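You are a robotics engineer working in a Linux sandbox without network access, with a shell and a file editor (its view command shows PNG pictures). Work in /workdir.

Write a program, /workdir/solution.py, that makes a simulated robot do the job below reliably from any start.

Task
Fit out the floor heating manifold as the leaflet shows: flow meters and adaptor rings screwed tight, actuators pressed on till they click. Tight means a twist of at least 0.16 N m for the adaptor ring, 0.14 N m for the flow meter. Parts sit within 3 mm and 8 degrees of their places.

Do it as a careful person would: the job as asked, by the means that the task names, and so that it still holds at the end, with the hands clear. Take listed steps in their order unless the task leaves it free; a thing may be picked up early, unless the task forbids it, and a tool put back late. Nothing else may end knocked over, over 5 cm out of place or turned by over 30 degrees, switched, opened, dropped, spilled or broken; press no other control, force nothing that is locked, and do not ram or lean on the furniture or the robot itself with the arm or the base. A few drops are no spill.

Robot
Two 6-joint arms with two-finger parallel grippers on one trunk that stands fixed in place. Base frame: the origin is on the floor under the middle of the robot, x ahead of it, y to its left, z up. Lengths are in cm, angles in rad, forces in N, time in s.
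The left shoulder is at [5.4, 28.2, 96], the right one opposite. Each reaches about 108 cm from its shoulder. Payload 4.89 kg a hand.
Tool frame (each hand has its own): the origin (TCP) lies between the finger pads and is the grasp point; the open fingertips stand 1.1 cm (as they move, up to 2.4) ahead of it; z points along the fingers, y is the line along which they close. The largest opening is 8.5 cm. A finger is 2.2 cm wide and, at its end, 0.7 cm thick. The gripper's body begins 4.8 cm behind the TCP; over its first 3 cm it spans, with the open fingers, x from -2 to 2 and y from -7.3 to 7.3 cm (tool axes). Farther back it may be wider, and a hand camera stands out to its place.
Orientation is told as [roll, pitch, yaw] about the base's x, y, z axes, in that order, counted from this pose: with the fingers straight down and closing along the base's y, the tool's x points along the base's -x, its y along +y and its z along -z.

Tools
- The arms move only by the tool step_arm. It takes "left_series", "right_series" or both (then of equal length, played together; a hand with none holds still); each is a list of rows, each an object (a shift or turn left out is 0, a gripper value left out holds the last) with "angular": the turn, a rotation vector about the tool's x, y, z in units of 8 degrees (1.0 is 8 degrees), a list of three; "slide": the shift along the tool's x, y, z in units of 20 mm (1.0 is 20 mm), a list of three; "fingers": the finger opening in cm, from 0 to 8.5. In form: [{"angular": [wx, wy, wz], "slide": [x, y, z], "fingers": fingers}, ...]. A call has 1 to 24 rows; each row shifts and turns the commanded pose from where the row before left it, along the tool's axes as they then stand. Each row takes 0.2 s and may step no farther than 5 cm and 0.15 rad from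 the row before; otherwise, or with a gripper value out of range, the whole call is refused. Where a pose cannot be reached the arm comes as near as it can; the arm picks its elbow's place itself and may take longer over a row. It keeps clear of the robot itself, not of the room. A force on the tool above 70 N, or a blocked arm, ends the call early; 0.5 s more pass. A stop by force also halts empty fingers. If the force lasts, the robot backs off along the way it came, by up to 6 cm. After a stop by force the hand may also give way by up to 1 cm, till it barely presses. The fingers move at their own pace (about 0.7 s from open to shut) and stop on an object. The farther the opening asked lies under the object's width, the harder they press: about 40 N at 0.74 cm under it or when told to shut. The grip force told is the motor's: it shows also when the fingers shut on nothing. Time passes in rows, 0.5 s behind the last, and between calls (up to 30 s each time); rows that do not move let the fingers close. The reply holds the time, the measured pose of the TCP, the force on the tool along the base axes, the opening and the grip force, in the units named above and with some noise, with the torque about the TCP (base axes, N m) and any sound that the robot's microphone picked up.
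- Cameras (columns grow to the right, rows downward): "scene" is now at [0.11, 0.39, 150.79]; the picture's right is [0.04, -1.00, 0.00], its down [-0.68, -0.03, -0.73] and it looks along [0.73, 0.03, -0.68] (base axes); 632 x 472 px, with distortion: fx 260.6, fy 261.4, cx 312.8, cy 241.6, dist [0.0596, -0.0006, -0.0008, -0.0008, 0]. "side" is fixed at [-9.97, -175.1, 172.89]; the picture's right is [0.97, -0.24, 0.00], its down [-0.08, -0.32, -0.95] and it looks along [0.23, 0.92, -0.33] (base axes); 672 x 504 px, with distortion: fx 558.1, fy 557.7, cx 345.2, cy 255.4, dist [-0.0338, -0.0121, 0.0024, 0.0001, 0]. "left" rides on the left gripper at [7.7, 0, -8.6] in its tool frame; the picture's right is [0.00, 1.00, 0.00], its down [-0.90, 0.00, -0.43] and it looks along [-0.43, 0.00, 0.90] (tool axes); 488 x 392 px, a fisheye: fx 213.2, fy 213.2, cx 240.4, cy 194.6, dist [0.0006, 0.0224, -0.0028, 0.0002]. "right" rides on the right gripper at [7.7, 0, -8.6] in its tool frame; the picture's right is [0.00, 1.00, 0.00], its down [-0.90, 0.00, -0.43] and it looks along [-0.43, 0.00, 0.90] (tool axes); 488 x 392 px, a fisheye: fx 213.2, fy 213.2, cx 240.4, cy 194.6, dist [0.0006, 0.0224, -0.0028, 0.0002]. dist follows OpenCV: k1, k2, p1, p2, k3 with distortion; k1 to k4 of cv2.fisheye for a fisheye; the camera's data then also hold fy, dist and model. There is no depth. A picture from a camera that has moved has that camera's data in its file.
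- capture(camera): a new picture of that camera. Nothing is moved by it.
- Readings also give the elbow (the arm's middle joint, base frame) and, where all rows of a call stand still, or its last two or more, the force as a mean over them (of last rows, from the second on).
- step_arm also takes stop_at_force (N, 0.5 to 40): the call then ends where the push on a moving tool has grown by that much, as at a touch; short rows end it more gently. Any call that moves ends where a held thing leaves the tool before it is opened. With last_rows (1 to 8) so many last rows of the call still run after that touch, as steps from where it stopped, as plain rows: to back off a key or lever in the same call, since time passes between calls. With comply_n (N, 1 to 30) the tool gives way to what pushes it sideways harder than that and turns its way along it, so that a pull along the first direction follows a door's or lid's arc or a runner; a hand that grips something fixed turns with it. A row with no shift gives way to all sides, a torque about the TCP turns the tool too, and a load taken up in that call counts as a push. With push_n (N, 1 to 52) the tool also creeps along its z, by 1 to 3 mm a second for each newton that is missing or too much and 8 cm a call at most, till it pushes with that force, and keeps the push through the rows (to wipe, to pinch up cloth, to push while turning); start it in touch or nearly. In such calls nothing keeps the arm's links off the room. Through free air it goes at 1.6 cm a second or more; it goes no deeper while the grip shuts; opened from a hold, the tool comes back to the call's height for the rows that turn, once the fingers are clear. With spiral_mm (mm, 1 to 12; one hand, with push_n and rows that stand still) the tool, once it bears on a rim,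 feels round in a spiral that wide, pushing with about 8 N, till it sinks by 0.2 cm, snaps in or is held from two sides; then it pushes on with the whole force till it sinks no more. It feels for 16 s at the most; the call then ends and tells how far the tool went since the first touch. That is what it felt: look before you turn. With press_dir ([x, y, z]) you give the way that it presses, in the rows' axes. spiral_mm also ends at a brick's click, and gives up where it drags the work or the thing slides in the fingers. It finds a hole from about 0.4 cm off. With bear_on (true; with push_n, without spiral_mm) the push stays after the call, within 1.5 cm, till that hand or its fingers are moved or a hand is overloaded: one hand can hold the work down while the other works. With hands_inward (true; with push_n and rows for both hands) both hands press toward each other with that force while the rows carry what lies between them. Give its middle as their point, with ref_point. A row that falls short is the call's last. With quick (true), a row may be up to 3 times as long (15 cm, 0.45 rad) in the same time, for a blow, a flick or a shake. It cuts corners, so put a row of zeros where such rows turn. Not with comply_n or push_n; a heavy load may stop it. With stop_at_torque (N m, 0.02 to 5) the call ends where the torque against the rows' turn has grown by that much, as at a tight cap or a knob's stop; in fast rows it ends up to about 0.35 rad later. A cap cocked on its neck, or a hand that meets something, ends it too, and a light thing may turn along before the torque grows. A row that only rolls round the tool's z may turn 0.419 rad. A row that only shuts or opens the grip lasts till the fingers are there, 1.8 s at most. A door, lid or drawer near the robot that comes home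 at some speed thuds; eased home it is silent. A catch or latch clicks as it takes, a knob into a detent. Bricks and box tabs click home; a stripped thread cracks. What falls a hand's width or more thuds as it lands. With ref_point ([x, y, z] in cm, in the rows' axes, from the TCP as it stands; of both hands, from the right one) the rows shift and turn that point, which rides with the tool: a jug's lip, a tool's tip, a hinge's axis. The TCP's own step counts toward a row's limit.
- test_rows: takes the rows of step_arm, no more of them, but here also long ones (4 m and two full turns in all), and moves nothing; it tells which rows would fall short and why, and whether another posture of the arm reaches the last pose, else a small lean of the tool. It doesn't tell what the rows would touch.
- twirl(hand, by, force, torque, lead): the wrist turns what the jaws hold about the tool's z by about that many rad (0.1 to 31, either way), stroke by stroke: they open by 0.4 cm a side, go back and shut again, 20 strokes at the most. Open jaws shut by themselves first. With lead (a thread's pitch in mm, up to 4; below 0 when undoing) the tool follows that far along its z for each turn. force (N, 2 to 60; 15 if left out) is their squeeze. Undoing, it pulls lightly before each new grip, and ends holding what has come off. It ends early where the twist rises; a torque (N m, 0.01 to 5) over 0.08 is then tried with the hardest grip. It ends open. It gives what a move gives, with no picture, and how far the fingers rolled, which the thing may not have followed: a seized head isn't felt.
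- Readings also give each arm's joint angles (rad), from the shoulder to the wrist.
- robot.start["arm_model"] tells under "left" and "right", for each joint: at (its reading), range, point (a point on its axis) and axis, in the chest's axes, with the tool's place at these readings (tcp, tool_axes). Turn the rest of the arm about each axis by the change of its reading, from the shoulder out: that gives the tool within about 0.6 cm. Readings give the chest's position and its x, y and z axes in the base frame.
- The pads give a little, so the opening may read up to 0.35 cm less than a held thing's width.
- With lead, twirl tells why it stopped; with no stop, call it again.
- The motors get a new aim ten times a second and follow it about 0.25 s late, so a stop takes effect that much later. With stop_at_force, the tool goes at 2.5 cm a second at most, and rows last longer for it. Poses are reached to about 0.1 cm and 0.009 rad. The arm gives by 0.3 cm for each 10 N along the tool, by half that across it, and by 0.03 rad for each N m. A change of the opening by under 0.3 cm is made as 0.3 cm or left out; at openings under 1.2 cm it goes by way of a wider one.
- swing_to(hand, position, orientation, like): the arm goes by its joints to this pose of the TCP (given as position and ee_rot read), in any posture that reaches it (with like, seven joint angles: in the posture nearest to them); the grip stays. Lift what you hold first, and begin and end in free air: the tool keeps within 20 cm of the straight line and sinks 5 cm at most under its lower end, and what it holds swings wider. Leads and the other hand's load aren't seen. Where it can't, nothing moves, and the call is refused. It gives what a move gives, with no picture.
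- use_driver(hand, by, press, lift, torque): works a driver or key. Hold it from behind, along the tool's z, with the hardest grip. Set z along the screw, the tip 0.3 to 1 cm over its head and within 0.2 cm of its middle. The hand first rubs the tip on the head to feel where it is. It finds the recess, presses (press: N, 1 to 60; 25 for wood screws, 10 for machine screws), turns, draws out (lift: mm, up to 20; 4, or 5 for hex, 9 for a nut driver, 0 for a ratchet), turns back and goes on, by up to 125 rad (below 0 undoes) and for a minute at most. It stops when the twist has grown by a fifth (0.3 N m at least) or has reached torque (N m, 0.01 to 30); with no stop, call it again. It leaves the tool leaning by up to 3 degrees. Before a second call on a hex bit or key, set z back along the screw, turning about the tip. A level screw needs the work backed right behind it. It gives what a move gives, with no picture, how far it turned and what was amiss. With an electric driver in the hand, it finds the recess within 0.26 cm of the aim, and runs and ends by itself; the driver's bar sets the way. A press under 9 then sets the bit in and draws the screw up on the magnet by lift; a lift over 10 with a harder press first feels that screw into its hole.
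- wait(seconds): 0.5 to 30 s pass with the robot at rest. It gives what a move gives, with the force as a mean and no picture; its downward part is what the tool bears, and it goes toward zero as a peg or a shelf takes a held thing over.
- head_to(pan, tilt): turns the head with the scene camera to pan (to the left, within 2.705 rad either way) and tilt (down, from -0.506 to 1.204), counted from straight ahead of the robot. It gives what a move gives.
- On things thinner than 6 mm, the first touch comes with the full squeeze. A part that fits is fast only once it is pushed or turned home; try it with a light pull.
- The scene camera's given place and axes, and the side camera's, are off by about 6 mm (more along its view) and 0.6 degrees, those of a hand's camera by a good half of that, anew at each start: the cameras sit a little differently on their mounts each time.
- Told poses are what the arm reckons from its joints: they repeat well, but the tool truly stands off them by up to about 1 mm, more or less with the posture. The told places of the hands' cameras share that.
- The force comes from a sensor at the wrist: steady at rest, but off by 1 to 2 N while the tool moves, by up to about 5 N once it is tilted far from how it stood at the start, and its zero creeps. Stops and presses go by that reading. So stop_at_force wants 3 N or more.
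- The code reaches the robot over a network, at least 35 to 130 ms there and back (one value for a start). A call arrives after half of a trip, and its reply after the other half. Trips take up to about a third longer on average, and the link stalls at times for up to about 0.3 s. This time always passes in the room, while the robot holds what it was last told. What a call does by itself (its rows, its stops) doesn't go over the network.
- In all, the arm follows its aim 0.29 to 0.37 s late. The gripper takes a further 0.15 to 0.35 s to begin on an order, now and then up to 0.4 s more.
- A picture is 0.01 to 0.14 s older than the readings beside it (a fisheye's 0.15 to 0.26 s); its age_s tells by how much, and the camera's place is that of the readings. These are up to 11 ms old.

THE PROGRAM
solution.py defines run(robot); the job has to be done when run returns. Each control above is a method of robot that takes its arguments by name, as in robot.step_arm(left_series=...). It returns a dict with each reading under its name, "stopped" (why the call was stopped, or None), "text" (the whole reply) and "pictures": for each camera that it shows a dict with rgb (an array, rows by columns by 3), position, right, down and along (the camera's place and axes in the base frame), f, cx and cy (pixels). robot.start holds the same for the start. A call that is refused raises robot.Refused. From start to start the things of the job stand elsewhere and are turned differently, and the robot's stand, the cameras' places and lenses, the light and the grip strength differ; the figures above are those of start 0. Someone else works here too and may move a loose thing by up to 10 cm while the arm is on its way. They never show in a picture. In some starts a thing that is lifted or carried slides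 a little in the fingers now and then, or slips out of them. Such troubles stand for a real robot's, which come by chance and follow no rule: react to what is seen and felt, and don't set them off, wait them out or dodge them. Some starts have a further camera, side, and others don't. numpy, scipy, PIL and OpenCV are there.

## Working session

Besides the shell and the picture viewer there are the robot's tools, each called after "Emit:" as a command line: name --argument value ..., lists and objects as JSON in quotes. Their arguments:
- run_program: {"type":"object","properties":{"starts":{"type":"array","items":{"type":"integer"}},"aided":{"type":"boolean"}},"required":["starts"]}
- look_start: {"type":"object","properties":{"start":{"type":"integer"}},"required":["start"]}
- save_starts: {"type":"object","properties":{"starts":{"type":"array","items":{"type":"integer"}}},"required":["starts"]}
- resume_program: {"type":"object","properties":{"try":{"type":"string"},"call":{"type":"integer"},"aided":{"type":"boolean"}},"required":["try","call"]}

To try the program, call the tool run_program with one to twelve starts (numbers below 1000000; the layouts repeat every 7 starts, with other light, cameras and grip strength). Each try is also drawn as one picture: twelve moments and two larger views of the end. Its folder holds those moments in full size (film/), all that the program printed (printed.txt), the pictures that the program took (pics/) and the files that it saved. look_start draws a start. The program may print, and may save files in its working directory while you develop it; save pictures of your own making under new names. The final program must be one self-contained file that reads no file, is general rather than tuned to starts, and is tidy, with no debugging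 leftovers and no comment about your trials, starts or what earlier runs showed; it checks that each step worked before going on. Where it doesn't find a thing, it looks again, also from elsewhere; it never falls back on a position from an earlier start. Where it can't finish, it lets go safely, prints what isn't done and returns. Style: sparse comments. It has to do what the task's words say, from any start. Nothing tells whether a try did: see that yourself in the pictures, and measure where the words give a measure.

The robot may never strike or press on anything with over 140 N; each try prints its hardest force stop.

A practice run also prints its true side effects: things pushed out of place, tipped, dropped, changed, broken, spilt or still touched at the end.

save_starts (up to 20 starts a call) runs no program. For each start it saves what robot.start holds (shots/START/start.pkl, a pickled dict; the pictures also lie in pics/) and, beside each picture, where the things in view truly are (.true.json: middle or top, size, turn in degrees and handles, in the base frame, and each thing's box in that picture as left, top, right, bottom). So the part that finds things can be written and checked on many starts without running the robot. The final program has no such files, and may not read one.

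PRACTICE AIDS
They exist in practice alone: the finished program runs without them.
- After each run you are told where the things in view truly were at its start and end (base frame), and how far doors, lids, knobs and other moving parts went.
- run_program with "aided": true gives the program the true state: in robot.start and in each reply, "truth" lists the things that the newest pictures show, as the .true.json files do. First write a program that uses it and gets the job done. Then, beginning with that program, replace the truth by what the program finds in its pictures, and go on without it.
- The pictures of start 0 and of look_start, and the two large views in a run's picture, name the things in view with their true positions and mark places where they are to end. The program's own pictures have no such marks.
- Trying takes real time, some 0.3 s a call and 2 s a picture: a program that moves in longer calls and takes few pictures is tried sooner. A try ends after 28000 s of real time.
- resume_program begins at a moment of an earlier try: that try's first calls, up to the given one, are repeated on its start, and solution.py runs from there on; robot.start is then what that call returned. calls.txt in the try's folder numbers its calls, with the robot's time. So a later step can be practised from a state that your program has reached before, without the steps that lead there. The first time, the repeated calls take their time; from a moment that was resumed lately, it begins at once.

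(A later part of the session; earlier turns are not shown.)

```bash
cd /workdir; for s in 20 21 22 23; do echo == $s; grep -e DROP -e examined -e "  TRUE" -e "no truth" -e rearrange -e TROUBLE -e "found" runs/015_start$s/notes.txt | grep -v -e " stroke" -e " put " -e verify -e "slipped" | awk '$1>75' | sed -E 's/#[0-9]+ //; s/\[[-0-9. ]*\] \[([0-9. ]*)\] \[[0-9. ]*\]/[\1]/' | cut -c1-150 | awk '/examined/{printf "%s", $0; next} {print}' | sed -E 's/ +[0-9.]+ p[0-9]+ +TRUE/ TRUE/; s/  +/ /g' | head -42; done
```

```text
== 20
 96.5 p22 DROP flow meter 0.34 [ 93.32 -30.47 92.86]
 166.3 p35 examined [0.43 0.41 0.58 0.6 ] flow meter [ 93.27 -29.94 75.56] [0. 0. 1.] TRUE [3.53 3.84 0.04] tilt 0 yaw -127.0
 185.6 p38 examined [0.33 0.33 0.31 0.31] flow meter [76.96 7.86 73.96] [0. 0. 1.] TRUE [ 23.04 -29.56 1.64] tilt 0 yaw -127.0
 200.0 p41 examined [0. 0.34 0.39 0.34] flow meter [81.11 7.2 75.37] [-0.98 0.17 -0.06] TRUE [ 22.04 -29.43 3.62] tilt 0 yaw -127.0
 305.8 p53 examined [0.28 0.31 0.31 0.29] flow meter [70.46 22.68 75.09] [-0.51 0.86 0.06] TRUE [ 27.97 -51.53 3.52] tilt 0 yaw -127.0
 328.8 p56 examined [0.16 0.22 0.21 0.15] flow meter [ 79.97 -10.33 75.07] [-0.21 -0.97 0.07] TRUE [ 17.52 -12.65 3.5 ] tilt 0 yaw -127.0
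 347.8 p59 examined [0.29 0.28 0.31 0.31] flow meter [108.37 -34.37 75.56] [0. 0. 1.] TRUE [-11.57 8.27 0.04] tilt 0 yaw -127.0
 413.5 p72 examined [0.22 0.24 0.36 0.44] flow meter [108.61 -20.46 75.56] [0. 0. 1.] TRUE [-8.61 -1.24 0.04] tilt 0 yaw -127.0
 431.8 p75 examined [0.24 0.29 0.28 0.41] flow meter [91.54 8.45 75.12] [-0.86 -0.51 0.04] TRUE [ 11.2 -28.52 3.55] tilt 0 yaw -127.0
 450.3 p78 examined [0.13 0.22 0.2 0.11] flow meter [81.25 3.49 75.19] [-0.56 0.83 0. ] TRUE [ 20.54 -27.84 3.6 ] tilt 0 yaw -127.0
 450.3 p78 found flow meter [ 93.27 -29.94 75.56] 0.6
 477.7 p81 TROUBLE the fingers met something on their way to the flow meter
 543.7 p94 examined [0.34 0.22 0.4 0.9 ] flow meter [ 93.52 -30.46 75.56] [0. 0. 1.] TRUE [3.28 4.36 0.04] tilt 0 yaw -127.0
 543.7 p94 found flow meter [ 93.52 -30.46 75.56] 0.9
 752.8 p99 DROP locking collar 0.88 [84.21 -6.2 92.95]
 807.2 p112 examined [0.87 0.87 0.99 0.99] locking collar [68.27 39.25 75.59] [-0.91 -0.41 0.01] TRUE [-0.06 -0. 0.09] tilt 90 yaw -64.0
 807.2 p112 found locking collar [68.27 39.25 75.59] 0.99
 861.5 p116 DROP red thermometer 0.83 [89.83 2.2 96.91]
1032.9 p145 TROUBLE no red thermometer is to be seen
1221.7 p174 TROUBLE no red thermometer is to be seen
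1406.8 p196 examined [0.22 0.22 0.23 0.24] red thermometer [110.7 -18.89 74.56] [0. 0. 1.]1406.8 p196 TRUE [-20.5 21.39 9.49] tilt 0 yaw -113.0
1430.2 p206 TROUBLE no red thermometer is to be seen
1474.7 p207 DROP valve insert 0.74 [73.32 7.65 88.84]
1538.6 p220 examined [0.87 0.85 0.99 0.99] valve insert [75.45 -0.53 74.82] [-0.19 0.98 0.07]1538.6 p220 TRUE [ 0.04 -0.03 0.08] tilt 84 yaw -4.0
1538.6 p220 found valve insert [75.45 -0.53 74.82] 0.99
1581.6 p224 DROP adaptor ring 0.94 [79.05 2.58 89.02]
1649.2 p237 examined [0.41 0.38 0.44 0.56] adaptor ring [109.24 -34.54 75.85] [-0.21 -0.97 0.07]1649.2 p237 TRUE [-39.34 59.46 -1.02] tilt 0 yaw -76.0
1667.2 p240 examined [0.45 0.46 0.5 0.55] adaptor ring [106.06 -40.02 75.86] [ 1. -0.04 0.03]1667.2 p240 TRUE [-37.31 64.06 -0.98] tilt 0 yaw -76.0
1686.3 p243 examined [0.39 0.33 0.24 0.4 ] adaptor ring [77.15 6.85 75.89] [-0.03 1. -0.03]1686.3 p243 TRUE [-7.42 16.2 -0.96] tilt 0 yaw -76.0
1802.1 p255 examined [0.43 0.44 0.42 0.42] adaptor ring [110. -20.36 75.84] [-0.83 0.54 0.12]1802.1 p255 TRUE [-39.51 43.85 -1.06] tilt 0 yaw -76.0
1819.7 p258 examined [0.19 0.21 0.15 0.23] adaptor ring [44.19 60.71 75.86] [ 0.61 -0.79 0.02]1819.7 p258 TRUE [ 31.33 -27.75 -0.98] tilt 0 yaw -85.0
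1840.7 p261 examined [0.55 0.37 0.26 0.3 ] adaptor ring [ 89.78 -11.69 75.86] [-0.09 1. 0.04]1840.7 p261 TRUE [-20. 34.74 -1. ] tilt 0 yaw -76.0
1904.9 p274 examined [0.13 0.16 0.2 0.2 ] adaptor ring [44.21 62.89 75.86] [ 0.59 -0.81 0.01]1904.9 p274 TRUE [ 31.33 -29.92 -0.97] tilt 0 yaw -85.0
1922.8 p277 examined [0.22 0.21 0.23 0.22] adaptor ring [45.54 56.86 75.89] [-0.68 0.73 -0.02]1922.8 p277 TRUE [ 31.21 -25.35 -0.96] tilt 0 yaw -85.0
1942.2 p280 examined [0.38 0.31 0.38 0.41] adaptor ring [ 77. -11.7 75.88] [ 0.02 1. -0.02]1942.2 p280 TRUE [-7.32 34.75 -0.96] tilt 0 yaw -76.0
1942.2 p280 found adaptor ring [109.24 -34.54 75.85] 0.56
2105.8 p285 DROP actuator 0.74 [83.37 15.03 90.24]
2174.9 p298 examined [0.37 0.4 0.46 0.49] actuator [106.1 -38.18 76.06] [ 1. -0.03 0.02]2174.9 p298 TRUE [-17.38 52.86 0.48] tilt 180 yaw -72.0
2193.2 p301 examined [0.31 0.38 0.39 0.5 ] actuator [108.9 -19.46 79.14] [ 0. 0. -1.]2193.2 p301 TRUE [-17.6 34.06 0.05] tilt 180 yaw -72.0
2208.4 p304 examined [0.3 0.33 0.29 0.28] actuator [ 97.22 -18.01 78.8 ] [-0.83 -0.55 -0.03]2208.4 p304 TRUE [-3.76 34.04 -2.12] tilt 180 yaw -72.0
2319.5 p316 examined [0.32 0.34 0.4 0.76] actuator [91.33 14.6 79.14] [ 0. 0. -1.]2319.5 p316 TRUE [-0.03 0. 0.05] tilt 180 yaw -72.0
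2319.5 p316 found actuator [91.33 14.6 79.14] 0.76
== 21
 97.8 p22 DROP flow meter 0.33 [ 96.35 -25.55 89.94]
 168.3 p35 examined [0.22 0.3 0.29 0.55] flow meter [81.02 19.63 73.93] [0. 0. 1.] TRUE [ 18.78 -38.53 1.67] tilt 0 yaw -101.0
 185.0 p38 examined [0.33 0.34 0.49 0.62] flow meter [72.82 43.44 73.93] [0. 0. 1.] TRUE [ 26.98 -62.34 1.67] tilt 0 yaw -101.0
 204.7 p41 examined [0.52 0.49 0.84 0.8 ] flow meter [ 99.34 -27.98 77.9 ] [-0.62 -0.79 -0.05] TRUE [1.43 6.2 1.04] tilt 0 yaw -101.0
 204.7 p41 found flow meter [ 99.34 -27.98 77.9 ] 0.84
 377.9 p46 DROP locking collar 0.89 [86.19 -2.09 93.56]
 432.1 p59 examined [0.8 0.89 0.8 0.9 ] locking collar [91.45 27.68 75.57] [ 0.67 -0.74 -0. ] TRUE [ 0.01 -0.16 0.13] tilt 90 yaw 41.0
 432.1 p59 found locking collar [91.45 27.68 75.57] 0.9
 488.1 p63 DROP red thermometer 0.44 [ 91.38 -18.33 96.76]
 560.8 p76 examined [0.39 0.53 0.45 0.53] red thermometer [ 87.39 -18.85 75.84] [-1. 0.05 -0. ] TRUE [-0.04 -0.14 0.16] tilt 90 yaw -93.0
 679.9 p95 found red thermometer [ 87.39 -18.85 75.84] 0.53
 679.9 p95 rearrange 1.57 0.92 right 0.86 0.14 0.51 [ 71.62 -29. 76.98]
 749.4 p99 examined [0.78 0.89 0.92 0.92] red thermometer [ 73.21 -29.07 74.26] [-0.78 -0.11 0.61] TRUE [-0.02 -0.04 0.03] tilt 52 yaw -113.0
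 749.4 p99 found red thermometer [ 73.21 -29.07 74.26] 0.92
 805.4 p103 DROP valve insert 0.33 [64.09 27.44 88.23]
 870.6 p116 examined [0.48 0.62 0.48 0.48] valve insert [79.36 3.12 82.55] [0. 0. 1.] TRUE [-6.26 7.58 -8.55] tilt 0 yaw -54.0
 893.1 p119 examined [0. 0.19 0.18 0.2 ] valve insert [ 79.31 -12.6 75.26] [0.43 0.9 0. ] TRUE [-6.86 21.94 0.23] tilt 0 yaw -54.0
 916.7 p122 examined [0.29 0.19 0.21 0.3 ] valve insert [ 94.04 -10.09 73.93] [0. 0. 1.] TRUE [-20.94 20.79 0.07] tilt 0 yaw -54.0
1029.6 p134 examined [0. 0. 0. 0.] valve insert [90.07 6.39 75.09] [ 0.94 -0.34 -0.07]1029.6 p134 TRUE [-18.37 4.82 0.52] tilt 0 yaw -54.0
1050.6 p137 examined [0.36 0.36 0.31 0.48] valve insert [ 99.89 -17.65 77.59] [-0.29 -0.96 -0.03]1050.6 p137 TRUE [-26.36 29.79 -2.04] tilt 0 yaw -54.0
1074.0 p140 examined [0.12 0.14 0.14 0.16] valve insert [ 92.03 -32.81 77.48] [-0.56 0.83 0.01]1074.0 p140 TRUE [-18.09 42.26 -2. ] tilt 0 yaw -54.0
1142.3 p153 examined [0.24 0.47 0.38 0.56] valve insert [ 94.52 -18.24 77.28] [-0.49 -0.81 0.32]1142.3 p153 TRUE [-20.69 30.16 -2.26] tilt 0 yaw -54.0
1167.0 p156 examined [0.16 0.18 0. 0.15] valve insert [80.01 9.02 75.17] [ 0.06 -0.97 0.22]1167.0 p156 TRUE [-7. 3.14 0. ] tilt 0 yaw -54.0
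1187.1 p159 examined [0.2 0.19 0.2 0.21] valve insert [91.99 66.52 74.94] [-1. -0.06 -0.01]1187.1 p159 TRUE [-17.89 -29.43 0.58] tilt 0 yaw -69.0
1187.1 p159 found valve insert [79.36 3.12 82.55] 0.62
1210.3 p160 TROUBLE the fingers missed the valve insert
1276.9 p173 examined [0.2 0.12 0. 0.18] valve insert [ 79.78 -11.92 74.2 ] [ 0.26 -0.21 0.94]1276.9 p173 TRUE [-7.07 22.93 -0.12] tilt 0 yaw -54.0
1300.0 p176 examined [0.46 0.29 0.43 0.43] valve insert [79.72 2.82 83.15] [0. 0. 1.]1300.0 p176 TRUE [-6.62 7.88 -9.15] tilt 0 yaw -54.0
1320.8 p179 examined [0. 0.2 0.23 0.32] valve insert [ 94.23 -10.22 74.14] [-0.22 0.14 0.97]1320.8 p179 TRUE [-20.8 20.71 -0.09] tilt 0 yaw -54.0
1435.0 p191 examined [0. 0. 0. 0.] valve insert [89.99 5.88 75.16] [ 0.97 -0.2 -0.1 ]1435.0 p191 TRUE [-18.35 5.12 0.5 ] tilt 0 yaw -54.0
1457.8 p194 examined [0.13 0.13 0.15 0.15] valve insert [ 92. -32.71 77.41] [-0.58 0.81 0.06]1457.8 p194 TRUE [-18.02 42.19 -2. ] tilt 0 yaw -54.0
1482.9 p197 examined [0.19 0. 0.12 0. ] valve insert [79.72 7.9 74.16] [0.21 0.17 0.96]1482.9 p197 TRUE [-6.94 2.54 -0.1 ] tilt 0 yaw -54.0
1550.0 p210 examined [0.34 0.29 0.31 0.41] valve insert [ 93.19 -20.77 76.53] [0. 0. 1.]1550.0 p210 TRUE [-20.09 31.47 -2.53] tilt 0 yaw -54.0
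1572.3 p213 examined [0.23 0.18 0.22 0.27] valve insert [ 93.45 -20.98 76.53] [0. 0. 1.]1572.3 p213 TRUE [-20.35 31.68 -2.53] tilt 0 yaw -54.0
1595.0 p216 examined [0.18 0.18 0.2 0.21] valve insert [83.09 66.57 75.23] [-0.99 0.04 -0.13]1595.0 p216 TRUE [ -9.01 -29.63 0.47] tilt 0 yaw -69.0
1638.0 p220 DROP adaptor ring 0.39 [73.21 22.92 86.93]
1711.8 p233 examined [0.24 0.24 0.24 0.28 0.5 0.49 0.79 1.15] adaptor ring [72.84 19.5 73.93] [0. 0. 1.]1711.8 p233 TRUE [ 0.06 -0.1 0.02] tilt 0 yaw -109.0
1711.8 p233 found adaptor ring [72.84 19.5 73.93] 1.15
1736.7 p236 examined [0.18 0.19 0.12 0.19] valve insert [ 79.74 -11.45 74.1 ] [0.22 0. 0.98]1736.7 p236 TRUE [-0.57 15.94 7.93] tilt 0 yaw -99.0
1758.9 p239 examined [0.19 0.24 0.31 0.3 ] valve insert [ 92.29 -10.09 74.68] [ 0.2 -0.92 0.33]1758.9 p239 TRUE [-13.09 15.98 8.33] tilt 0 yaw -99.0
1780.3 p242 examined [0.1 0.1 0.13 0.13] valve insert [ 88.91 -30.67 77.66] [ 0.24 0.97 -0.06]1780.3 p242 TRUE [-9.77 33.71 5.93] tilt 0 yaw -99.0
1894.3 p254 examined [0. 0. 0. 0.] valve insert [90.16 6.26 75.48] [ 0.92 -0.3 -0.24]1894.3 p254 TRUE [-12.05 -1.31 8.38] tilt 0 yaw -99.0
== 22
 98.4 p22 DROP flow meter 0.6 [ 86.74 -13.41 92.82]
 167.1 p35 examined [0.27 0.31 0.37 0.51] flow meter [84.73 50.84 73.93] [0. 0. 1.] TRUE [ 2.17 -65.34 1.67] tilt 0 yaw -103.0
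 186.8 p38 examined [0.59 0.94 0.94 1.1 ] flow meter [82.64 -6.86 75.19] [ 0.48 0.88 -0.01] TRUE [ 2.71 -10.44 3.63] tilt 0 yaw -103.0
 186.8 p38 found flow meter [82.64 -6.86 75.19] 1.1
 362.1 p43 DROP locking collar 0.42 [ 71.58 -10.5 88.38]
 417.3 p56 examined [0.49 0.53 0.7 0.83] locking collar [77.29 -3.31 76.13] [ 0. 0. -1.] TRUE [0.01 0.01 0.27] tilt 172 yaw 11.0
 417.3 p56 found locking collar [77.29 -3.31 76.13] 0.83
 469.6 p60 DROP red thermometer 0.24 [ 79.21 -21.7 89.32]
 544.4 p73 examined [0.34 0.39 0.53 1.12] red thermometer [ 79.55 -22.11 74.53] [0. 0. 1.] TRUE [-0.05 0.01 0.02] tilt 0 yaw -94.0
 544.4 p73 found red thermometer [ 79.55 -22.11 74.53] 1.12
 593.8 p77 DROP valve insert 0.53 [76.19 28.04 89.58]
 655.8 p90 examined [0.26 0. 0.28 0.28] valve insert [76.27 21.54 74.74] [ 0.99 -0.11 0.1 ] TRUE [-1.86 0.12 0.11] tilt 84 yaw -174.0
 676.5 p93 examined [0.79 0.74 1.12 1.11] valve insert [75.83 20.04 74.79] [0.05 1. 0.07] TRUE [-0.02 -0.03 0.1 ] tilt 84 yaw -174.0
 676.5 p93 found valve insert [75.83 20.04 74.79] 1.12
 718.0 p97 DROP adaptor ring 0.35 [79.42 36.07 88.16]
 787.5 p110 examined [0.47 0.5 0.86 1.16] adaptor ring [77.14 33.11 75.83] [ 0. 0. -1.] TRUE [-0.04 -0.01 0.02] tilt 180 yaw 39.0
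 787.5 p110 found adaptor ring [77.14 33.11 75.83] 1.16
 954.1 p115 DROP actuator 0.29 [91.16 42.7 91.77]
1027.9 p128 examined [0.26 0.27 0.28 0.29] actuator [ 82.04 -12.93 78.7 ] [ 0.27 -0.96 -0.02]1027.9 p128 TRUE [ 0.85 40.32 -2.06] tilt 0 yaw -67.0
1049.3 p131 examined [0.47 0.37 0.51 0.47] actuator [103.61 -18.52 76.02] [0.03 1. 0.08]1049.3 p131 TRUE [-20.08 40.84 0.37] tilt 0 yaw -67.0
1067.9 p134 examined [0.37 0.35 0.35 0.36] actuator [105.81 -15.51 76.15] [ 0.17 0.98 -0.03]1067.9 p134 TRUE [-22.66 37.86 0.52] tilt 0 yaw -67.0
1184.2 p146 examined [0.36 0.34 0.32 0.37] actuator [108.26 3.06 79.11] [ 0. 0. -1.]1184.2 p146 TRUE [-24.66 21.84 0.08] tilt 0 yaw -67.0
1204.6 p149 examined [0.52 0.5 0.54 0.5 ] actuator [104.1 -14.98 76.13] [ 0.97 0.24 -0.02]1204.6 p149 TRUE [-23.01 39.26 0.53] tilt 0 yaw -67.0
1224.4 p152 examined [0.34 0.41 0.33 0.52] actuator [102.46 -26.32 76.03] [0.16 0.99 0.05]1224.4 p152 TRUE [-19.28 48.66 0.45] tilt 0 yaw -67.0
1291.0 p165 examined [0.49 0.5 0.49 0.43] actuator [103.81 -16.92 76.05] [ 1. -0.01 -0. ]1291.0 p165 TRUE [-22.8 41.83 0.56] tilt 0 yaw -67.0
1311.5 p168 examined [0.16 0.14 0.19 0.23] actuator [43.33 50.95 79.11] [ 0. 0. -1.]1311.5 p168 TRUE [ 40.27 -26.05 0.08] tilt 0 yaw -67.0
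1334.2 p171 examined [0.29 0.29 0.27 0.3 ] actuator [80. 2.69 83.52] [0. 0. 1.]1334.2 p171 TRUE [ 3.6 22.21 -9.51] tilt 0 yaw -67.0
1334.2 p171 found actuator [104.1 -14.98 76.13] 0.54
1387.4 p176 DROP blue thermometer 0.41 [80.53 -7.07 95.26]
1460.4 p189 examined [0.54 0.54 0.96 1.14 0.14 0.15 0.16 0.14] locking collar [ 69.02 -28.87 73.93] [0. 0. 1.]1460.4 p189 TRUE [-0.12 0.07 0.07] tilt 0 yaw -113.0
1460.4 p189 found locking collar [ 69.02 -28.87 73.93] 1.14
1591.3 p208 TROUBLE no blue thermometer is to be seen
1791.6 p237 TROUBLE no blue thermometer is to be seen
1991.9 p266 TROUBLE no blue thermometer is to be seen
== 23
 96.5 p22 DROP flow meter 0.24 [ 90.35 -24.78 89.33]
 163.4 p35 examined [0.39 0.39 0.57 0.96] flow meter [ 90.86 -24.77 75.44] [0. 0. 1.] TRUE [0.14 0.07 0.16] tilt 0 yaw -58.0
 163.4 p35 found flow meter [ 90.86 -24.77 75.44] 0.96
 338.3 p40 DROP locking collar 0.96 [87.44 2. 93.97]
 394.8 p53 examined [0.9 0.83 0.84 0.9 ] locking collar [81.01 -2.64 75.51] [ 0.09 -1. -0.01] TRUE [0.1 0.03 0.21] tilt 90 yaw 5.0
 394.8 p53 found locking collar [81.01 -2.64 75.51] 0.9
 415.3 p54 TROUBLE the fingers missed the locking collar
 471.2 p67 examined [0.49 0.44 0.87 1.12] locking collar [ 78.2 -28.95 73.84] [0. 0. 1.] TRUE [0.1 0.05 0.16] tilt 0 yaw -63.0
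 471.2 p67 found locking collar [ 78.2 -28.95 73.84] 1.12
 523.0 p71 DROP red thermometer 0.6 [ 88.64 -14.22 96.61]
 597.9 p84 examined [0.89 0.82 0.88 0.89] red thermometer [ 83.63 -16.82 74.17] [-0.64 -0.46 0.62] TRUE [0.12 0.07 0.11] tilt 51 yaw -31.0
 597.9 p84 found red thermometer [ 83.63 -16.82 74.17] 0.89
 597.9 p84 rearrange 0.9 0.92 right 2.5 1.03 0.79 [ 69.81 -31. 76.96]
 651.8 p88 examined [0.54 0.64 0.88 0.93] red thermometer [ 73.16 -31.11 74.18] [-0.79 -0.08 0.61] TRUE [0.04 0.04 0.12] tilt 52 yaw 110.0
 651.8 p88 found red thermometer [ 73.16 -31.11 74.18] 0.93
 702.6 p92 DROP valve insert 0.34 [73.42 13.02 84.38]
 766.5 p105 examined [0.47 0.52 0.58 0.58] valve insert [79.47 3.9 81.86] [0. 0. 1.] TRUE [-9.17 10.4 -8.36] tilt 84 yaw -108.0
 786.8 p108 examined [0.63 0.7 0.9 0.91] valve insert [71.55 13.77 74.67] [-0.94 0.34 0.09] TRUE [0.15 0.02 0.19] tilt 84 yaw -108.0
 786.8 p108 found valve insert [71.55 13.77 74.67] 0.91
 825.8 p112 DROP adaptor ring 0.11 [70.73 40.33 82.63]
 890.7 p125 examined [0.51 0.55 0.74 1.13] adaptor ring [70.79 39.59 73.84] [0. 0. 1.] TRUE [0.01 0.01 0.11] tilt 0 yaw -116.0
 890.7 p125 found adaptor ring [70.79 39.59 73.84] 1.13
1057.0 p130 DROP actuator 0.61 [83.44 24.92 89.89]
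1128.5 p143 examined [0.19 0.17 0.2 0.19 0.42 0.42 0.55 1.11] actuator [77.3 31.36 79.02] [ 0. 0. -1.]1128.5 p143 TRUE [0.1 0.04 0.17] tilt 180 yaw 179.0
1128.5 p143 found actuator [77.3 31.36 79.02] 1.11
1149.4 p146 examined [0.75 0.7 0.92 0.93] valve insert [72.29 33.82 74.64] [-0.94 0.32 0.12]1149.4 p146 TRUE [ 0.12 -0. 0.19] tilt 84 yaw -108.0
1149.4 p146 found valve insert [72.29 33.82 74.64] 0.93
1203.0 p151 DROP blue thermometer 0.36 [ 85.5 -24.28 95.11]
1276.5 p164 examined [0.3 0.33 0.36 0.32] blue thermometer [ 88.43 -24.51 76.77] [-0.77 0. 0.63]1276.5 p164 TRUE [-1.55 0.21 0.49] tilt 0 yaw -53.0
1397.0 p176 examined [0.38 0.33 0.35 0.35] blue thermometer [ 87.86 -25.37 76.75] [-0.64 0.37 0.68]1397.0 p176 TRUE [-1.2 0.47 0.43] tilt 0 yaw -53.0
1419.8 p186 TROUBLE no blue thermometer is to be seen
1511.3 p199 examined [0.3 0.34 0.31 0.34] blue thermometer [ 88.02 -25.04 76.78] [-0.77 0.19 0.6 ]1511.3 p199 TRUE [-1.15 0.43 0.52] tilt 0 yaw -53.0
1635.0 p211 examined [0.34 0.35 0.35 0.38] blue thermometer [ 87.98 -24.88 76.77] [-0.75 0.15 0.64]1635.0 p211 TRUE [-1.14 0.33 0.48] tilt 0 yaw -53.0
1656.4 p214 examined [0.2 0.19 0.21 0.22] blue thermometer [108.13 -32.33 75.95] [-1. -0.01 -0.06]1656.4 p214 TRUE [-20.88 8.04 2.46] tilt 0 yaw -53.0
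1679.4 p224 TROUBLE no blue thermometer is to be seen
1770.9 p237 examined [0.33 0.38 0.36 0.33] blue thermometer [ 87.9 -25.09 76.77] [-0.75 0.22 0.63]1770.9 p237 TRUE [-1.07 0.43 0.49] tilt 0 yaw -53.0
1890.9 p249 examined [0.32 0.35 0.36 0.36] blue thermometer [ 85.63 -27.23 76.77] [0.02 0.78 0.62]1890.9 p249 TRUE [-0.06 1.64 0.5 ] tilt 0 yaw -53.0
1910.9 p252 examined [0.2 0.21 0.2 0.21] blue thermometer [108.16 -32.32 75.97] [-1. -0. -0.07]1910.9 p252 TRUE [-20.92 8.03 2.44] tilt 0 yaw -53.0
1933.5 p262 TROUBLE no blue thermometer is to be seen
```

```bash
cd /workdir; ls; ls src dev; wc -l src/*; cat dev/build.sh; cat dev/tail.py
```

```text
__pycache__
dev
pics
runs
shots
solution.py
src
start0
dev:
b1.py
b2.py
b3.py
base.py
build.sh
col0.py
e1.py
e2.py
e3.py
ex1.py
ex2.py
ex3.py
ex4.py
ex5.py
ex6.py
ex7.py
exp1.py
exp2.py
geo0.py
geo1.py
grip0.py
lathe.py
lib.py
man0.py
man1.py
mv.py
mv2.py
sheet.py
sv1.py
t1.py
t10.py
t2.py
t3.py
t4.py
t5.py
t6.py
t7.py
t8.py
t9.py
tail.py
top.py
v1.py
v2.py
v3.py
x0.npy

src:
a_head.py
b_shapes.py
c_vision.py
d_arm.py
e_plan.py
f_bench.py
g_job.py
  125 src/a_head.py
  182 src/b_shapes.py
  261 src/c_vision.py
  161 src/d_arm.py
  125 src/e_plan.py
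  307 src/f_bench.py
  282 src/g_job.py
 1443 total
#!/bin/bash
cd /workdir
cat src/[a-z]_*.py > solution.py
[ "$1" = final ] || cat dev/tail.py $1 >> solution.py
python -m py_compile solution.py && wc -l solution.py


# ======== development only
import pickle as _pickle, time as _time, traceback as _tb
np.set_printoptions(suppress=True, linewidth=200, precision=2)
_S = {'t': 0.0, 'calls': 0, 'pics': [], 'truth': None}
_F = open('notes.txt', 'w')


def note(*a):
    if a[0] in ('stroke', 'verify', 'put', 'press') and _S['truth']:
        job = _S['job']
        ps = [q for q in job.parts if q.step]
        if a[0] == 'put':
            a = (*a, _truth(job.active.load.kind, job.active.tool @ job.active.hold))
        elif ps:
            a = (*a, _truth(ps[-1].kind, job.seat(ps[-1].step, ps[-1].step.home)))
    print('%6.1f #%d p%d' % (_S['t'], _S['calls'], len(_S['pics']) - 1),
          *[x if isinstance(x, (str, bool, type(None))) else np.round(np.array(x, float), 2) for x in a], file=_F, flush=True)


class _Spy:
    def __init__(self, robot):
        self._r = robot

    def __getattr__(self, name):
        f = getattr(self._r, name)
        if name in ('start', 'Refused') or not callable(f):
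            return f

        def call(**k):
            r = f(**k)
            _S['calls'] += 1
            _S['t'] = r.get('t', _S['t']) or _S['t']
            if r.get('truth'):
                _S['truth'] = r['truth']
            extra = [l for l in r.get('text', '').split('\n') if 'heard' in l]
            if r.get('stopped') or extra:
                note('    [reply]', str(r.get('stopped'))[:110], ' '.join(extra)[-80:])
            return r
        return call


_look = Arm.look


def _logged_look(self):
    p = _look(self)
    c = {k: v for k, v in p.shot.items()}
    c.update(side=self.side, p=self.reading.p, R=self.reading.R, gap=self.gap, truth=_S['truth'], t=_S['t'],
             offset=self.offset.copy(), mount=tuple(self.mount), calls=_S['calls'],
             load=self.load and (self.load.kind.name, tuple(self.hold)))
    job = _S.get('job')
    if job and job.manifold:
        c.update(manifold=tuple(job.manifold), tray=job.tray and tuple(job.tray),
                 parts=[(q.kind.name, tuple(q.pose), q.step is not None, q is self.load) for q in job.parts])
    _S['pics'].append(c)
    return p


Arm.look = _logged_look


def run(robot):
    t0 = _time.process_time()
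    try:
        _S['job'] = job = Job(_Spy(robot))
        job.run()
    except Exception:
        print(_tb.format_exc()[-900:])
    finally:
        note('end', _time.process_time() - t0)
        _pickle.dump(_S['pics'], open('log.pkl', 'wb'))


def _truth(kind, pose):
    """Where the nearest true thing of that kind is, relative to the pose."""
    mid = pose @ (kind.shape.height / 2 * Z)
    ts = [t for t in _S['truth'] or () if kind.name in t['name']]
    if not ts:
        return 'no truth'
    t = min(ts, key=lambda t: norm(np.array(t['centre']) - mid))
    return 'TRUE %s tilt %s yaw %s' % (np.round(np.array(t['centre']) - mid, 2), t['tilt'], t['yaw'])
```

```bash
cd /workdir; cat src/a_head.py src/b_shapes.py
```

```text
"""Fits out a floor heating manifold with two arms, guided by the hand cameras and by touch.

Lengths are in cm, angles in rad, forces in N and torques in N m.
"""
import re
from collections import Counter, namedtuple
from contextlib import suppress
from functools import lru_cache
from itertools import product
from operator import itemgetter

import cv2
import numpy as np
from scipy.ndimage import distance_transform_edt, maximum_filter
from scipy.optimize import least_squares
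from scipy.spatial.transform import Rotation

X, Y, Z = UPRIGHT = np.eye(3)
FLIP = np.diag([-1.0, 1.0, -1.0])
COST = SCORE = itemgetter(0)
RED, BLUE, PALE, GREY, DARK, BRASS, GLOSS, SOOT, ODD = TONES = range(9)


class Trouble(Exception):
    """A step did not work."""


# ---------------------------------------------------------------- geometry

def turn(vector):
    return Rotation.from_rotvec(vector).as_matrix()


def rotation(matrix):
    return Rotation.from_matrix(matrix).as_rotvec()


def norm(v):
    return np.linalg.norm(v, axis=-1)


def unit(v):
    return v / (norm(v)[..., None] + 1e-12)


def ramp(v, low, high):
    return np.clip((v - low) / (high - low), 0, 1)


def attitude(yaw, tilt):
    """Tool axes with level jaws and the fingers leaning by tilt towards yaw."""
    return turn(yaw * Z) @ turn(-tilt * Y) @ FLIP


def square(reach, step):
    line = np.arange(-round(reach / step), round(reach / step) + 1) * step
    return np.stack(np.meshgrid(line, line), -1).reshape(-1, 2)


class Pose(namedtuple('Pose', 'p R')):
    def __matmul__(self, other):
        if isinstance(other, Pose):
            return Pose(self @ other.p, self.R @ other.R)
        return self.p + np.asarray(other) @ self.R.T

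    def __add__(self, shift):
        return Pose(self.p + shift, self.R)

    def inverse(self):
        return Pose(-self.p @ self.R, self.R.T)


class Solid(namedtuple('Solid', 'pose half round')):
    """A box, or a cylinder along its z."""

    def at(self, pose):
        return self._replace(pose=pose @ self.pose)

    def distance(self, points):
        q = np.abs((points - self.pose.p) @ self.pose.R)
        if self.round:
            q = np.stack([np.hypot(q[..., 0], q[..., 1]), q[..., 2]], -1) - self.half[1:]
        else:
            q = q - self.half
        return norm(np.maximum(q, 0)) + np.minimum(q.max(-1), 0)

    def hides(self, points, eye, margin=0.0):
        start = (points - self.pose.p) @ self.pose.R
        way = (eye - points) @ self.pose.R + 1e-9
        half = self.half + margin
        a, b = (-half - start) / way, (half - start) / way
        low = np.maximum(np.minimum(a, b).max(-1), 0)
        high = np.minimum(np.maximum(a, b).min(-1), 1)
        if not self.round:
            return high > low
        start, way = start[:, :2], way[:, :2]
        nearest = np.clip(-(start * way).sum(-1) / (way * way).sum(-1), low, high)
        return (high > low) & (norm(start + nearest[:, None] * way) < half[0])

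    def skin(self, spacing):
        lines = [np.linspace(-1, 1, int(np.ceil(2 * h / spacing)) + 1) for h in self.half]
        q = np.array([v for v in product(*lines) if max(map(abs, v)) == 1])
        if self.round:
            q[:, :2] = unit(q[:, :2]) * np.abs(q[:, :2]).max(1, keepdims=True)
        return self.pose @ (q * self.half)


def box(xs, ys, zs):
    ends = np.array([xs, ys, zs], float)
    return Solid(Pose(ends.mean(1), UPRIGHT), np.abs(ends[:, 1] - ends[:, 0]) / 2, False)


def slab(top):
    return box((0, 200), (-150, 150), (0, top))


def cylinder(radius, low, high, x=0.0, y=0.0):
    return box((x - radius, x + radius), (y - radius, y + radius), (low, high))._replace(round=True)


def unhidden(points, eye, solids, margin=0.0):
    seen = np.ones(len(points), bool)
    for solid in solids:
        seen &= ~solid.hides(points, eye, margin)
    return seen


# ---------------------------------------------------------------- the things

class Lathe:
    """A turned thing. The profile runs up its outside and down its inside, as (radius, height,
    tone of the face up to there). The stub is a pin or sight glass on top; marks are further edges."""

    def __init__(self, profile, stub=None, marks=()):
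        angle = np.linspace(0, 2 * np.pi, 36, endpoint=False)
        radial = np.stack([np.cos(angle), np.sin(angle), 0 * angle], 1)
        self.walls, edges, faces = [], [], []
        for (r0, z0, _), (r1, z1, tone) in zip(profile, profile[1:]):
            if r0 == r1 and z0 < z1:
                self.walls.append((r0, z0, z1))
            outward = unit((z1 - z0) * radial[::2] + (r0 - r1) * Z)
            strips = int(np.ceil(np.hypot(r1 - r0, z1 - z0) / 0.6))
            for t in (np.arange(strips) + 0.5) / strips if tone is not None else ():
                r, z = r0 + t * (r1 - r0), z0 + t * (z1 - z0)
                faces += [(*p, *n, tone, r) for p, n in zip(r * radial[::2] + z * Z, outward)]
        if stub:
            self.walls.append(stub)
            marks = [*marks, stub[::2]]
        for r, z, *_ in dict.fromkeys([corner[:2] for corner in profile] + list(marks)):
            for u in radial[::1 if r > 1.1 else 2] if r > 0.3 else ():
                edges.append((*(r * u + z * Z), *np.cross(Z, u)))
        self.edges, self.faces = np.array(edges), np.array(faces)
        self.radius, self.height = max(self.walls)[0], max(z for _, _, z in self.walls)
        self.solids = [cylinder(*wall) for wall in self.walls]
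        self.skin = np.vstack([s.skin(0.8) for s in self.solids])
        corners = np.rint(self.cell(*np.array([corner[:2] for corner in profile]).T)).astype(np.int32)
        section = cv2.fillPoly(np.zeros((400, 100), np.uint8), [corners], 1)
        self.section = cv2.erode(section, np.ones((5, 5)))

    @staticmethod
    def cell(r, z):
        return np.stack([np.minimum(r * 40, 99), np.clip((z + 3) * 40, 0, 399)], -1)

    def exposed(self, points, eye):
        ray = points[:, None] + np.arange(0.1, 4.6, 0.14)[:, None] * unit(eye - points)[:, None]
        cell = np.rint(self.cell(np.hypot(ray[..., 0], ray[..., 1]), ray[..., 2])).astype(int)
        return ~self.section[cell[..., 1], cell[..., 0]].any(1)

    def outline(self, eye):
        """Points and tangents of the edges that show from the eye."""
        rows = [self.edges]
        for (r, a, b), side in product(self.walls, (-1, 1)):
            t = np.arctan2(eye[1], eye[0]) + side * np.arccos(min(r / norm(eye[:2]), 1))
            rows += [[(r * np.cos(t), r * np.sin(t), z, *Z)] for z in np.arange(a + 0.12, b, 0.25)]
        rows = np.vstack(rows)
        rows = rows[self.exposed(rows[:, :3], eye)]
        return rows[:, :3], rows[:, 3:]

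    def surface(self, eye):
        """Points, tones and apparent areas of the faces that show from the eye."""
        facing = (unit(eye - self.faces[:, :3]) * self.faces[:, 3:6]).sum(1)
        rows, facing = self.faces[facing > 0.25], facing[facing > 0.25]
        seen = self.exposed(rows[:, :3], eye)
        return rows[seen, :3], rows[seen, 6].astype(int), (facing * rows[:, 7])[seen]


def tube(outer, inner, height):
    return Lathe([(outer, -height, None), (outer, 0, BRASS), (inner, 0, BRASS), (0, 0, None),
                  (0, -height, None)])


def thermometer(tone):
    return Lathe([(0, 0, None), (.42, 0, SOOT), (.42, 2, SOOT), (1.94, 2, tone), (1.94, 3.3, tone),
                  (1.64, 3.3, tone), (0, 3.3, PALE)])


METER = Lathe([(0, 0, None), (.92, 0, BRASS), (.92, 1, BRASS), (1.15, 1, BRASS), (1.15, 1.75, BRASS),
               (1.24, 1.75, DARK), (1.24, 2.95, DARK), (.8, 2.95, SOOT), (0, 2.95, None)],
              (.8, 2.95, 6.4), [(.52, 5.65)])
COLLAR = Lathe([(1.4, 0, None), (1.67, 0, RED), (1.67, 2.2, RED), (.86, 2.2, RED), (.86, 1.85, RED),
                (1.4, 1.85, RED), (1.4, 0, RED)])
INSERT = Lathe([(0, 0, None), (.84, 0, BRASS), (.84, 1.63, BRASS), (1.03, 1.63, BRASS),
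                (1.03, 2.49, BRASS), (0, 2.49, GLOSS)], (.17, 2.49, 3), [(.86, .66)])
RING = Lathe([(1.5, 0, None), (1.94, 0, GREY), (1.94, 1.15, GREY), (1.6, 1.15, GREY), (1.6, 1.9, GREY),
              (1.12, 1.9, GREY), (1.12, 1.25, SOOT), (1.5, 1.25, SOOT), (1.5, 0, SOOT)])
ACTUATOR = Lathe([(0, 1.45, None), (1.65, 1.45, SOOT), (1.65, 0, SOOT), (2.1, 0, PALE), (2.1, 4.68, PALE),
                  (1.9, 5.04, PALE), (.8, 5.04, PALE), (.8, 5.18, BLUE), (0, 5.18, BLUE)],
                 (1.9, 4.68, 5.04), [(2.1, 1.46)])

# The manifold's frame lies on the bench under the middle return port; the flow bar is behind it.
RETURN_PORTS = [np.array([0, y, 9.65]) for y in (-6, 0, 6)]
FLOW_PORTS = [np.array([11, y, 11.2]) for y in (-6, 0, 6)]
RETURN_POCKET, FLOW_POCKET = np.array([0, 12, 10.25]), np.array([11, 12, 12.2])
SOCKETS = ([(tube(1.45, 1.02, 1.6), p) for p in RETURN_PORTS]
           + [(tube(1.38, .98, 1.15), p) for p in FLOW_PORTS]
           + [(tube(.84, .48, 2.15), p) for p in (RETURN_POCKET, FLOW_POCKET)])
BAR = [box((-1.65, 1.65), (-13.2, 13.7), (4.65, 8.05)), box((-2.4, 2.4), (16.4, 17.5), (8.4, 9.35)),
       Solid(Pose(np.array([0, 16.65, 6.35]), turn(np.pi / 2 * X)), np.array([1.8, 1.8, 3.0]), True),
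       box((-1.4, 1.4), (-14.3, -13.2), (4.9, 7.8)), cylinder(.85, 8, 10.25, 0, -11.3),
       box((-1.1, 1.1), (-7.1, 7.1), (2.3, 4.65))]
MANIFOLD = [s.at(Pose(shift, UPRIGHT)) for s in BAR for shift in (0 * X, 11 * X + 2 * Z)]
MANIFOLD += [shape.solids[0].at(Pose(p, UPRIGHT)) for shape, p in SOCKETS]
MANIFOLD += [box(xs, (y - .85, y + .85), (0, top)) for y in (-8.85, 8.85)
             for xs, top in (((-5, 16), .5), ((-1.3, 1.3), 4.7), ((9.7, 12.3), 6.7))]


def fingertip(gap):
    return np.sqrt(5.75 ** 2 - (gap / 2 - 0.57) ** 2) - 3.3


@lru_cache(None)
def gripper(gap):
    """The hand's solids in the tool frame; the last is the camera."""
    g, tip = gap / 2, fingertip(gap)
    finger = [(1.1, g, g + .75, tip - 1.9, tip), (1.1, g, g + 1.05, tip - 3.1, tip - 1.9),
              (1.3, g, g + 2, tip - 3.9, tip - 3.1), (1.3, g, g + 3.1, tip - 5.4, tip - 3.9),
              (1.95, g, g + 1.4, -4.8, tip - 3.8), (1.3, g, g + 4.1, -5.5, tip - 5.4),
              (1.4, 3.5, 6.0 + g / 3.2, -9.5, -5.3)]
    solids = [box((-x, x), (s * a, s * b), (low, high))
              for x, a, b, low, high in finger for s in (-1, 1)]
    return solids + [box((-2, 2), (-3.5, 3.5), (-9.5, -4.8)), cylinder(3.9, -15, -9.3),
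                     box((-5.4, -3), (-2, 2), (-12.3, -8)), box((6.3, 9.7), (-1.6, 1.6), (-11.3, -7.7))]


# width, low: the pads' span and their lowest place on the part; stand: the height of its foot over
# the bench as laid out; tones: its colours at the height band; usual: the likeness to expect;
# rests: the tilts of its axis at which it can lie on a flat top, the handiest first.
Kind = namedtuple('Kind', 'name shape width low stand tones band usual rests')
UP, SIDE, DOWN = 0, np.pi / 2, np.pi
METERS = Kind('flow meter', METER, 2.48, 1.7, 1.6, [DARK, GREY], 2.6, .56, (UP, SIDE))
COLLARS = Kind('locking collar', COLLAR, 3.4, .7, 0, [RED], 1.8, .88, (UP, SIDE, DOWN))
INSERTS = Kind('valve insert', INSERT, 2.08, 1.85, 0, [GLOSS, DARK], 2.2, .6, (UP, SIDE))
RINGS = Kind('adaptor ring', RING, 3.87, .3, 0, [GREY, DARK], 1.4, .7, (UP, SIDE, DOWN))
ACTUATORS = Kind('actuator', ACTUATOR, 4.2, 2.6, 0, [PALE, BLUE], 5, .6, (UP, SIDE, DOWN))
RED_DIAL, BLUE_DIAL = DIALS = [
    Kind(f'{name} thermometer', thermometer(tone), 3.95, 2.3, .6, [tone, PALE], 3.2, .85, (.92, SIDE, DOWN))
    for name, tone in (('red', RED), ('blue', BLUE))]
KINDS = [METERS, COLLARS, INSERTS, RINGS, ACTUATORS, *DIALS]

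# The height of a part's foot over its socket's top: just clear, resting in it, and home.
Step = namedtuple('Step', 'kind socket clear rest home')
STEPS = [Step(kind, socket, *heights) for kind, sockets, heights in (
    (METERS, FLOW_PORTS, (0, -.5, -1)), (COLLARS, FLOW_PORTS, (5.4, .1, .1)),
    (RED_DIAL, [FLOW_POCKET], (0, -2, -2)), (INSERTS, RETURN_PORTS, (0, -1.63, -1.63)),
    (RINGS, RETURN_PORTS, (1.4, -.7, -1.25)), (ACTUATORS, RETURN_PORTS, (1.4, .07, -.06)),
    (BLUE_DIAL, [RETURN_POCKET], (0, -2, -2))) for socket in sockets]

BENCH_HEIGHT = 74.0

# The tray's frame lies on the bench between the two thermometers.
TRAY = box((-3, 8.6), (-8.6, 8.6), (0, 2.6))
METER_HOLES = [(5.5, y, 0) for y in (-5.5, 0, 5.5)]


class Part:
    """A part and its place; step is the step whose socket it sits in."""

    def __init__(self, kind, pose):
        self.kind, self.pose, self.step = kind, pose, None

    @property
    def solids(self):
        return [s.at(self.pose) for s in self.kind.shape.solids]

    @property
    def middle(self):
        return self.pose @ (self.kind.shape.height / 2 * Z)

    @property
    def tilt(self):
        return np.arccos(np.clip(self.pose.R[2, 2], -1, 1))

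    def settle(self, resting):
        """Takes over the uprightness and the level of a resting pose where it comes close to them."""
        shape, middle = self.kind.shape, self.middle
        if abs(resting.R[2, 2]) > 0.99 and self.pose.R[:, 2] @ resting.R[:, 2] > 0.985:
            self.pose = Pose(middle - resting.R[:, 2] * shape.height / 2, resting.R)
        above = (self.pose @ shape.skin)[:, 2].min() - (resting @ shape.skin)[:, 2].min()
        if above < 0.35:
            self.pose = self.pose + -above * Z


def lying(kind, point, tilt, yaw):
    """A part's pose at rest on a flat top, with its widest band over the point."""
    axes = turn(yaw * Z) @ turn(tilt * Y)
    band = np.mean(max(kind.shape.walls)[1:]) * axes[:, 2]
    return Pose(point - (*band[:2], (kind.shape.skin @ axes[2]).min()), axes)
```

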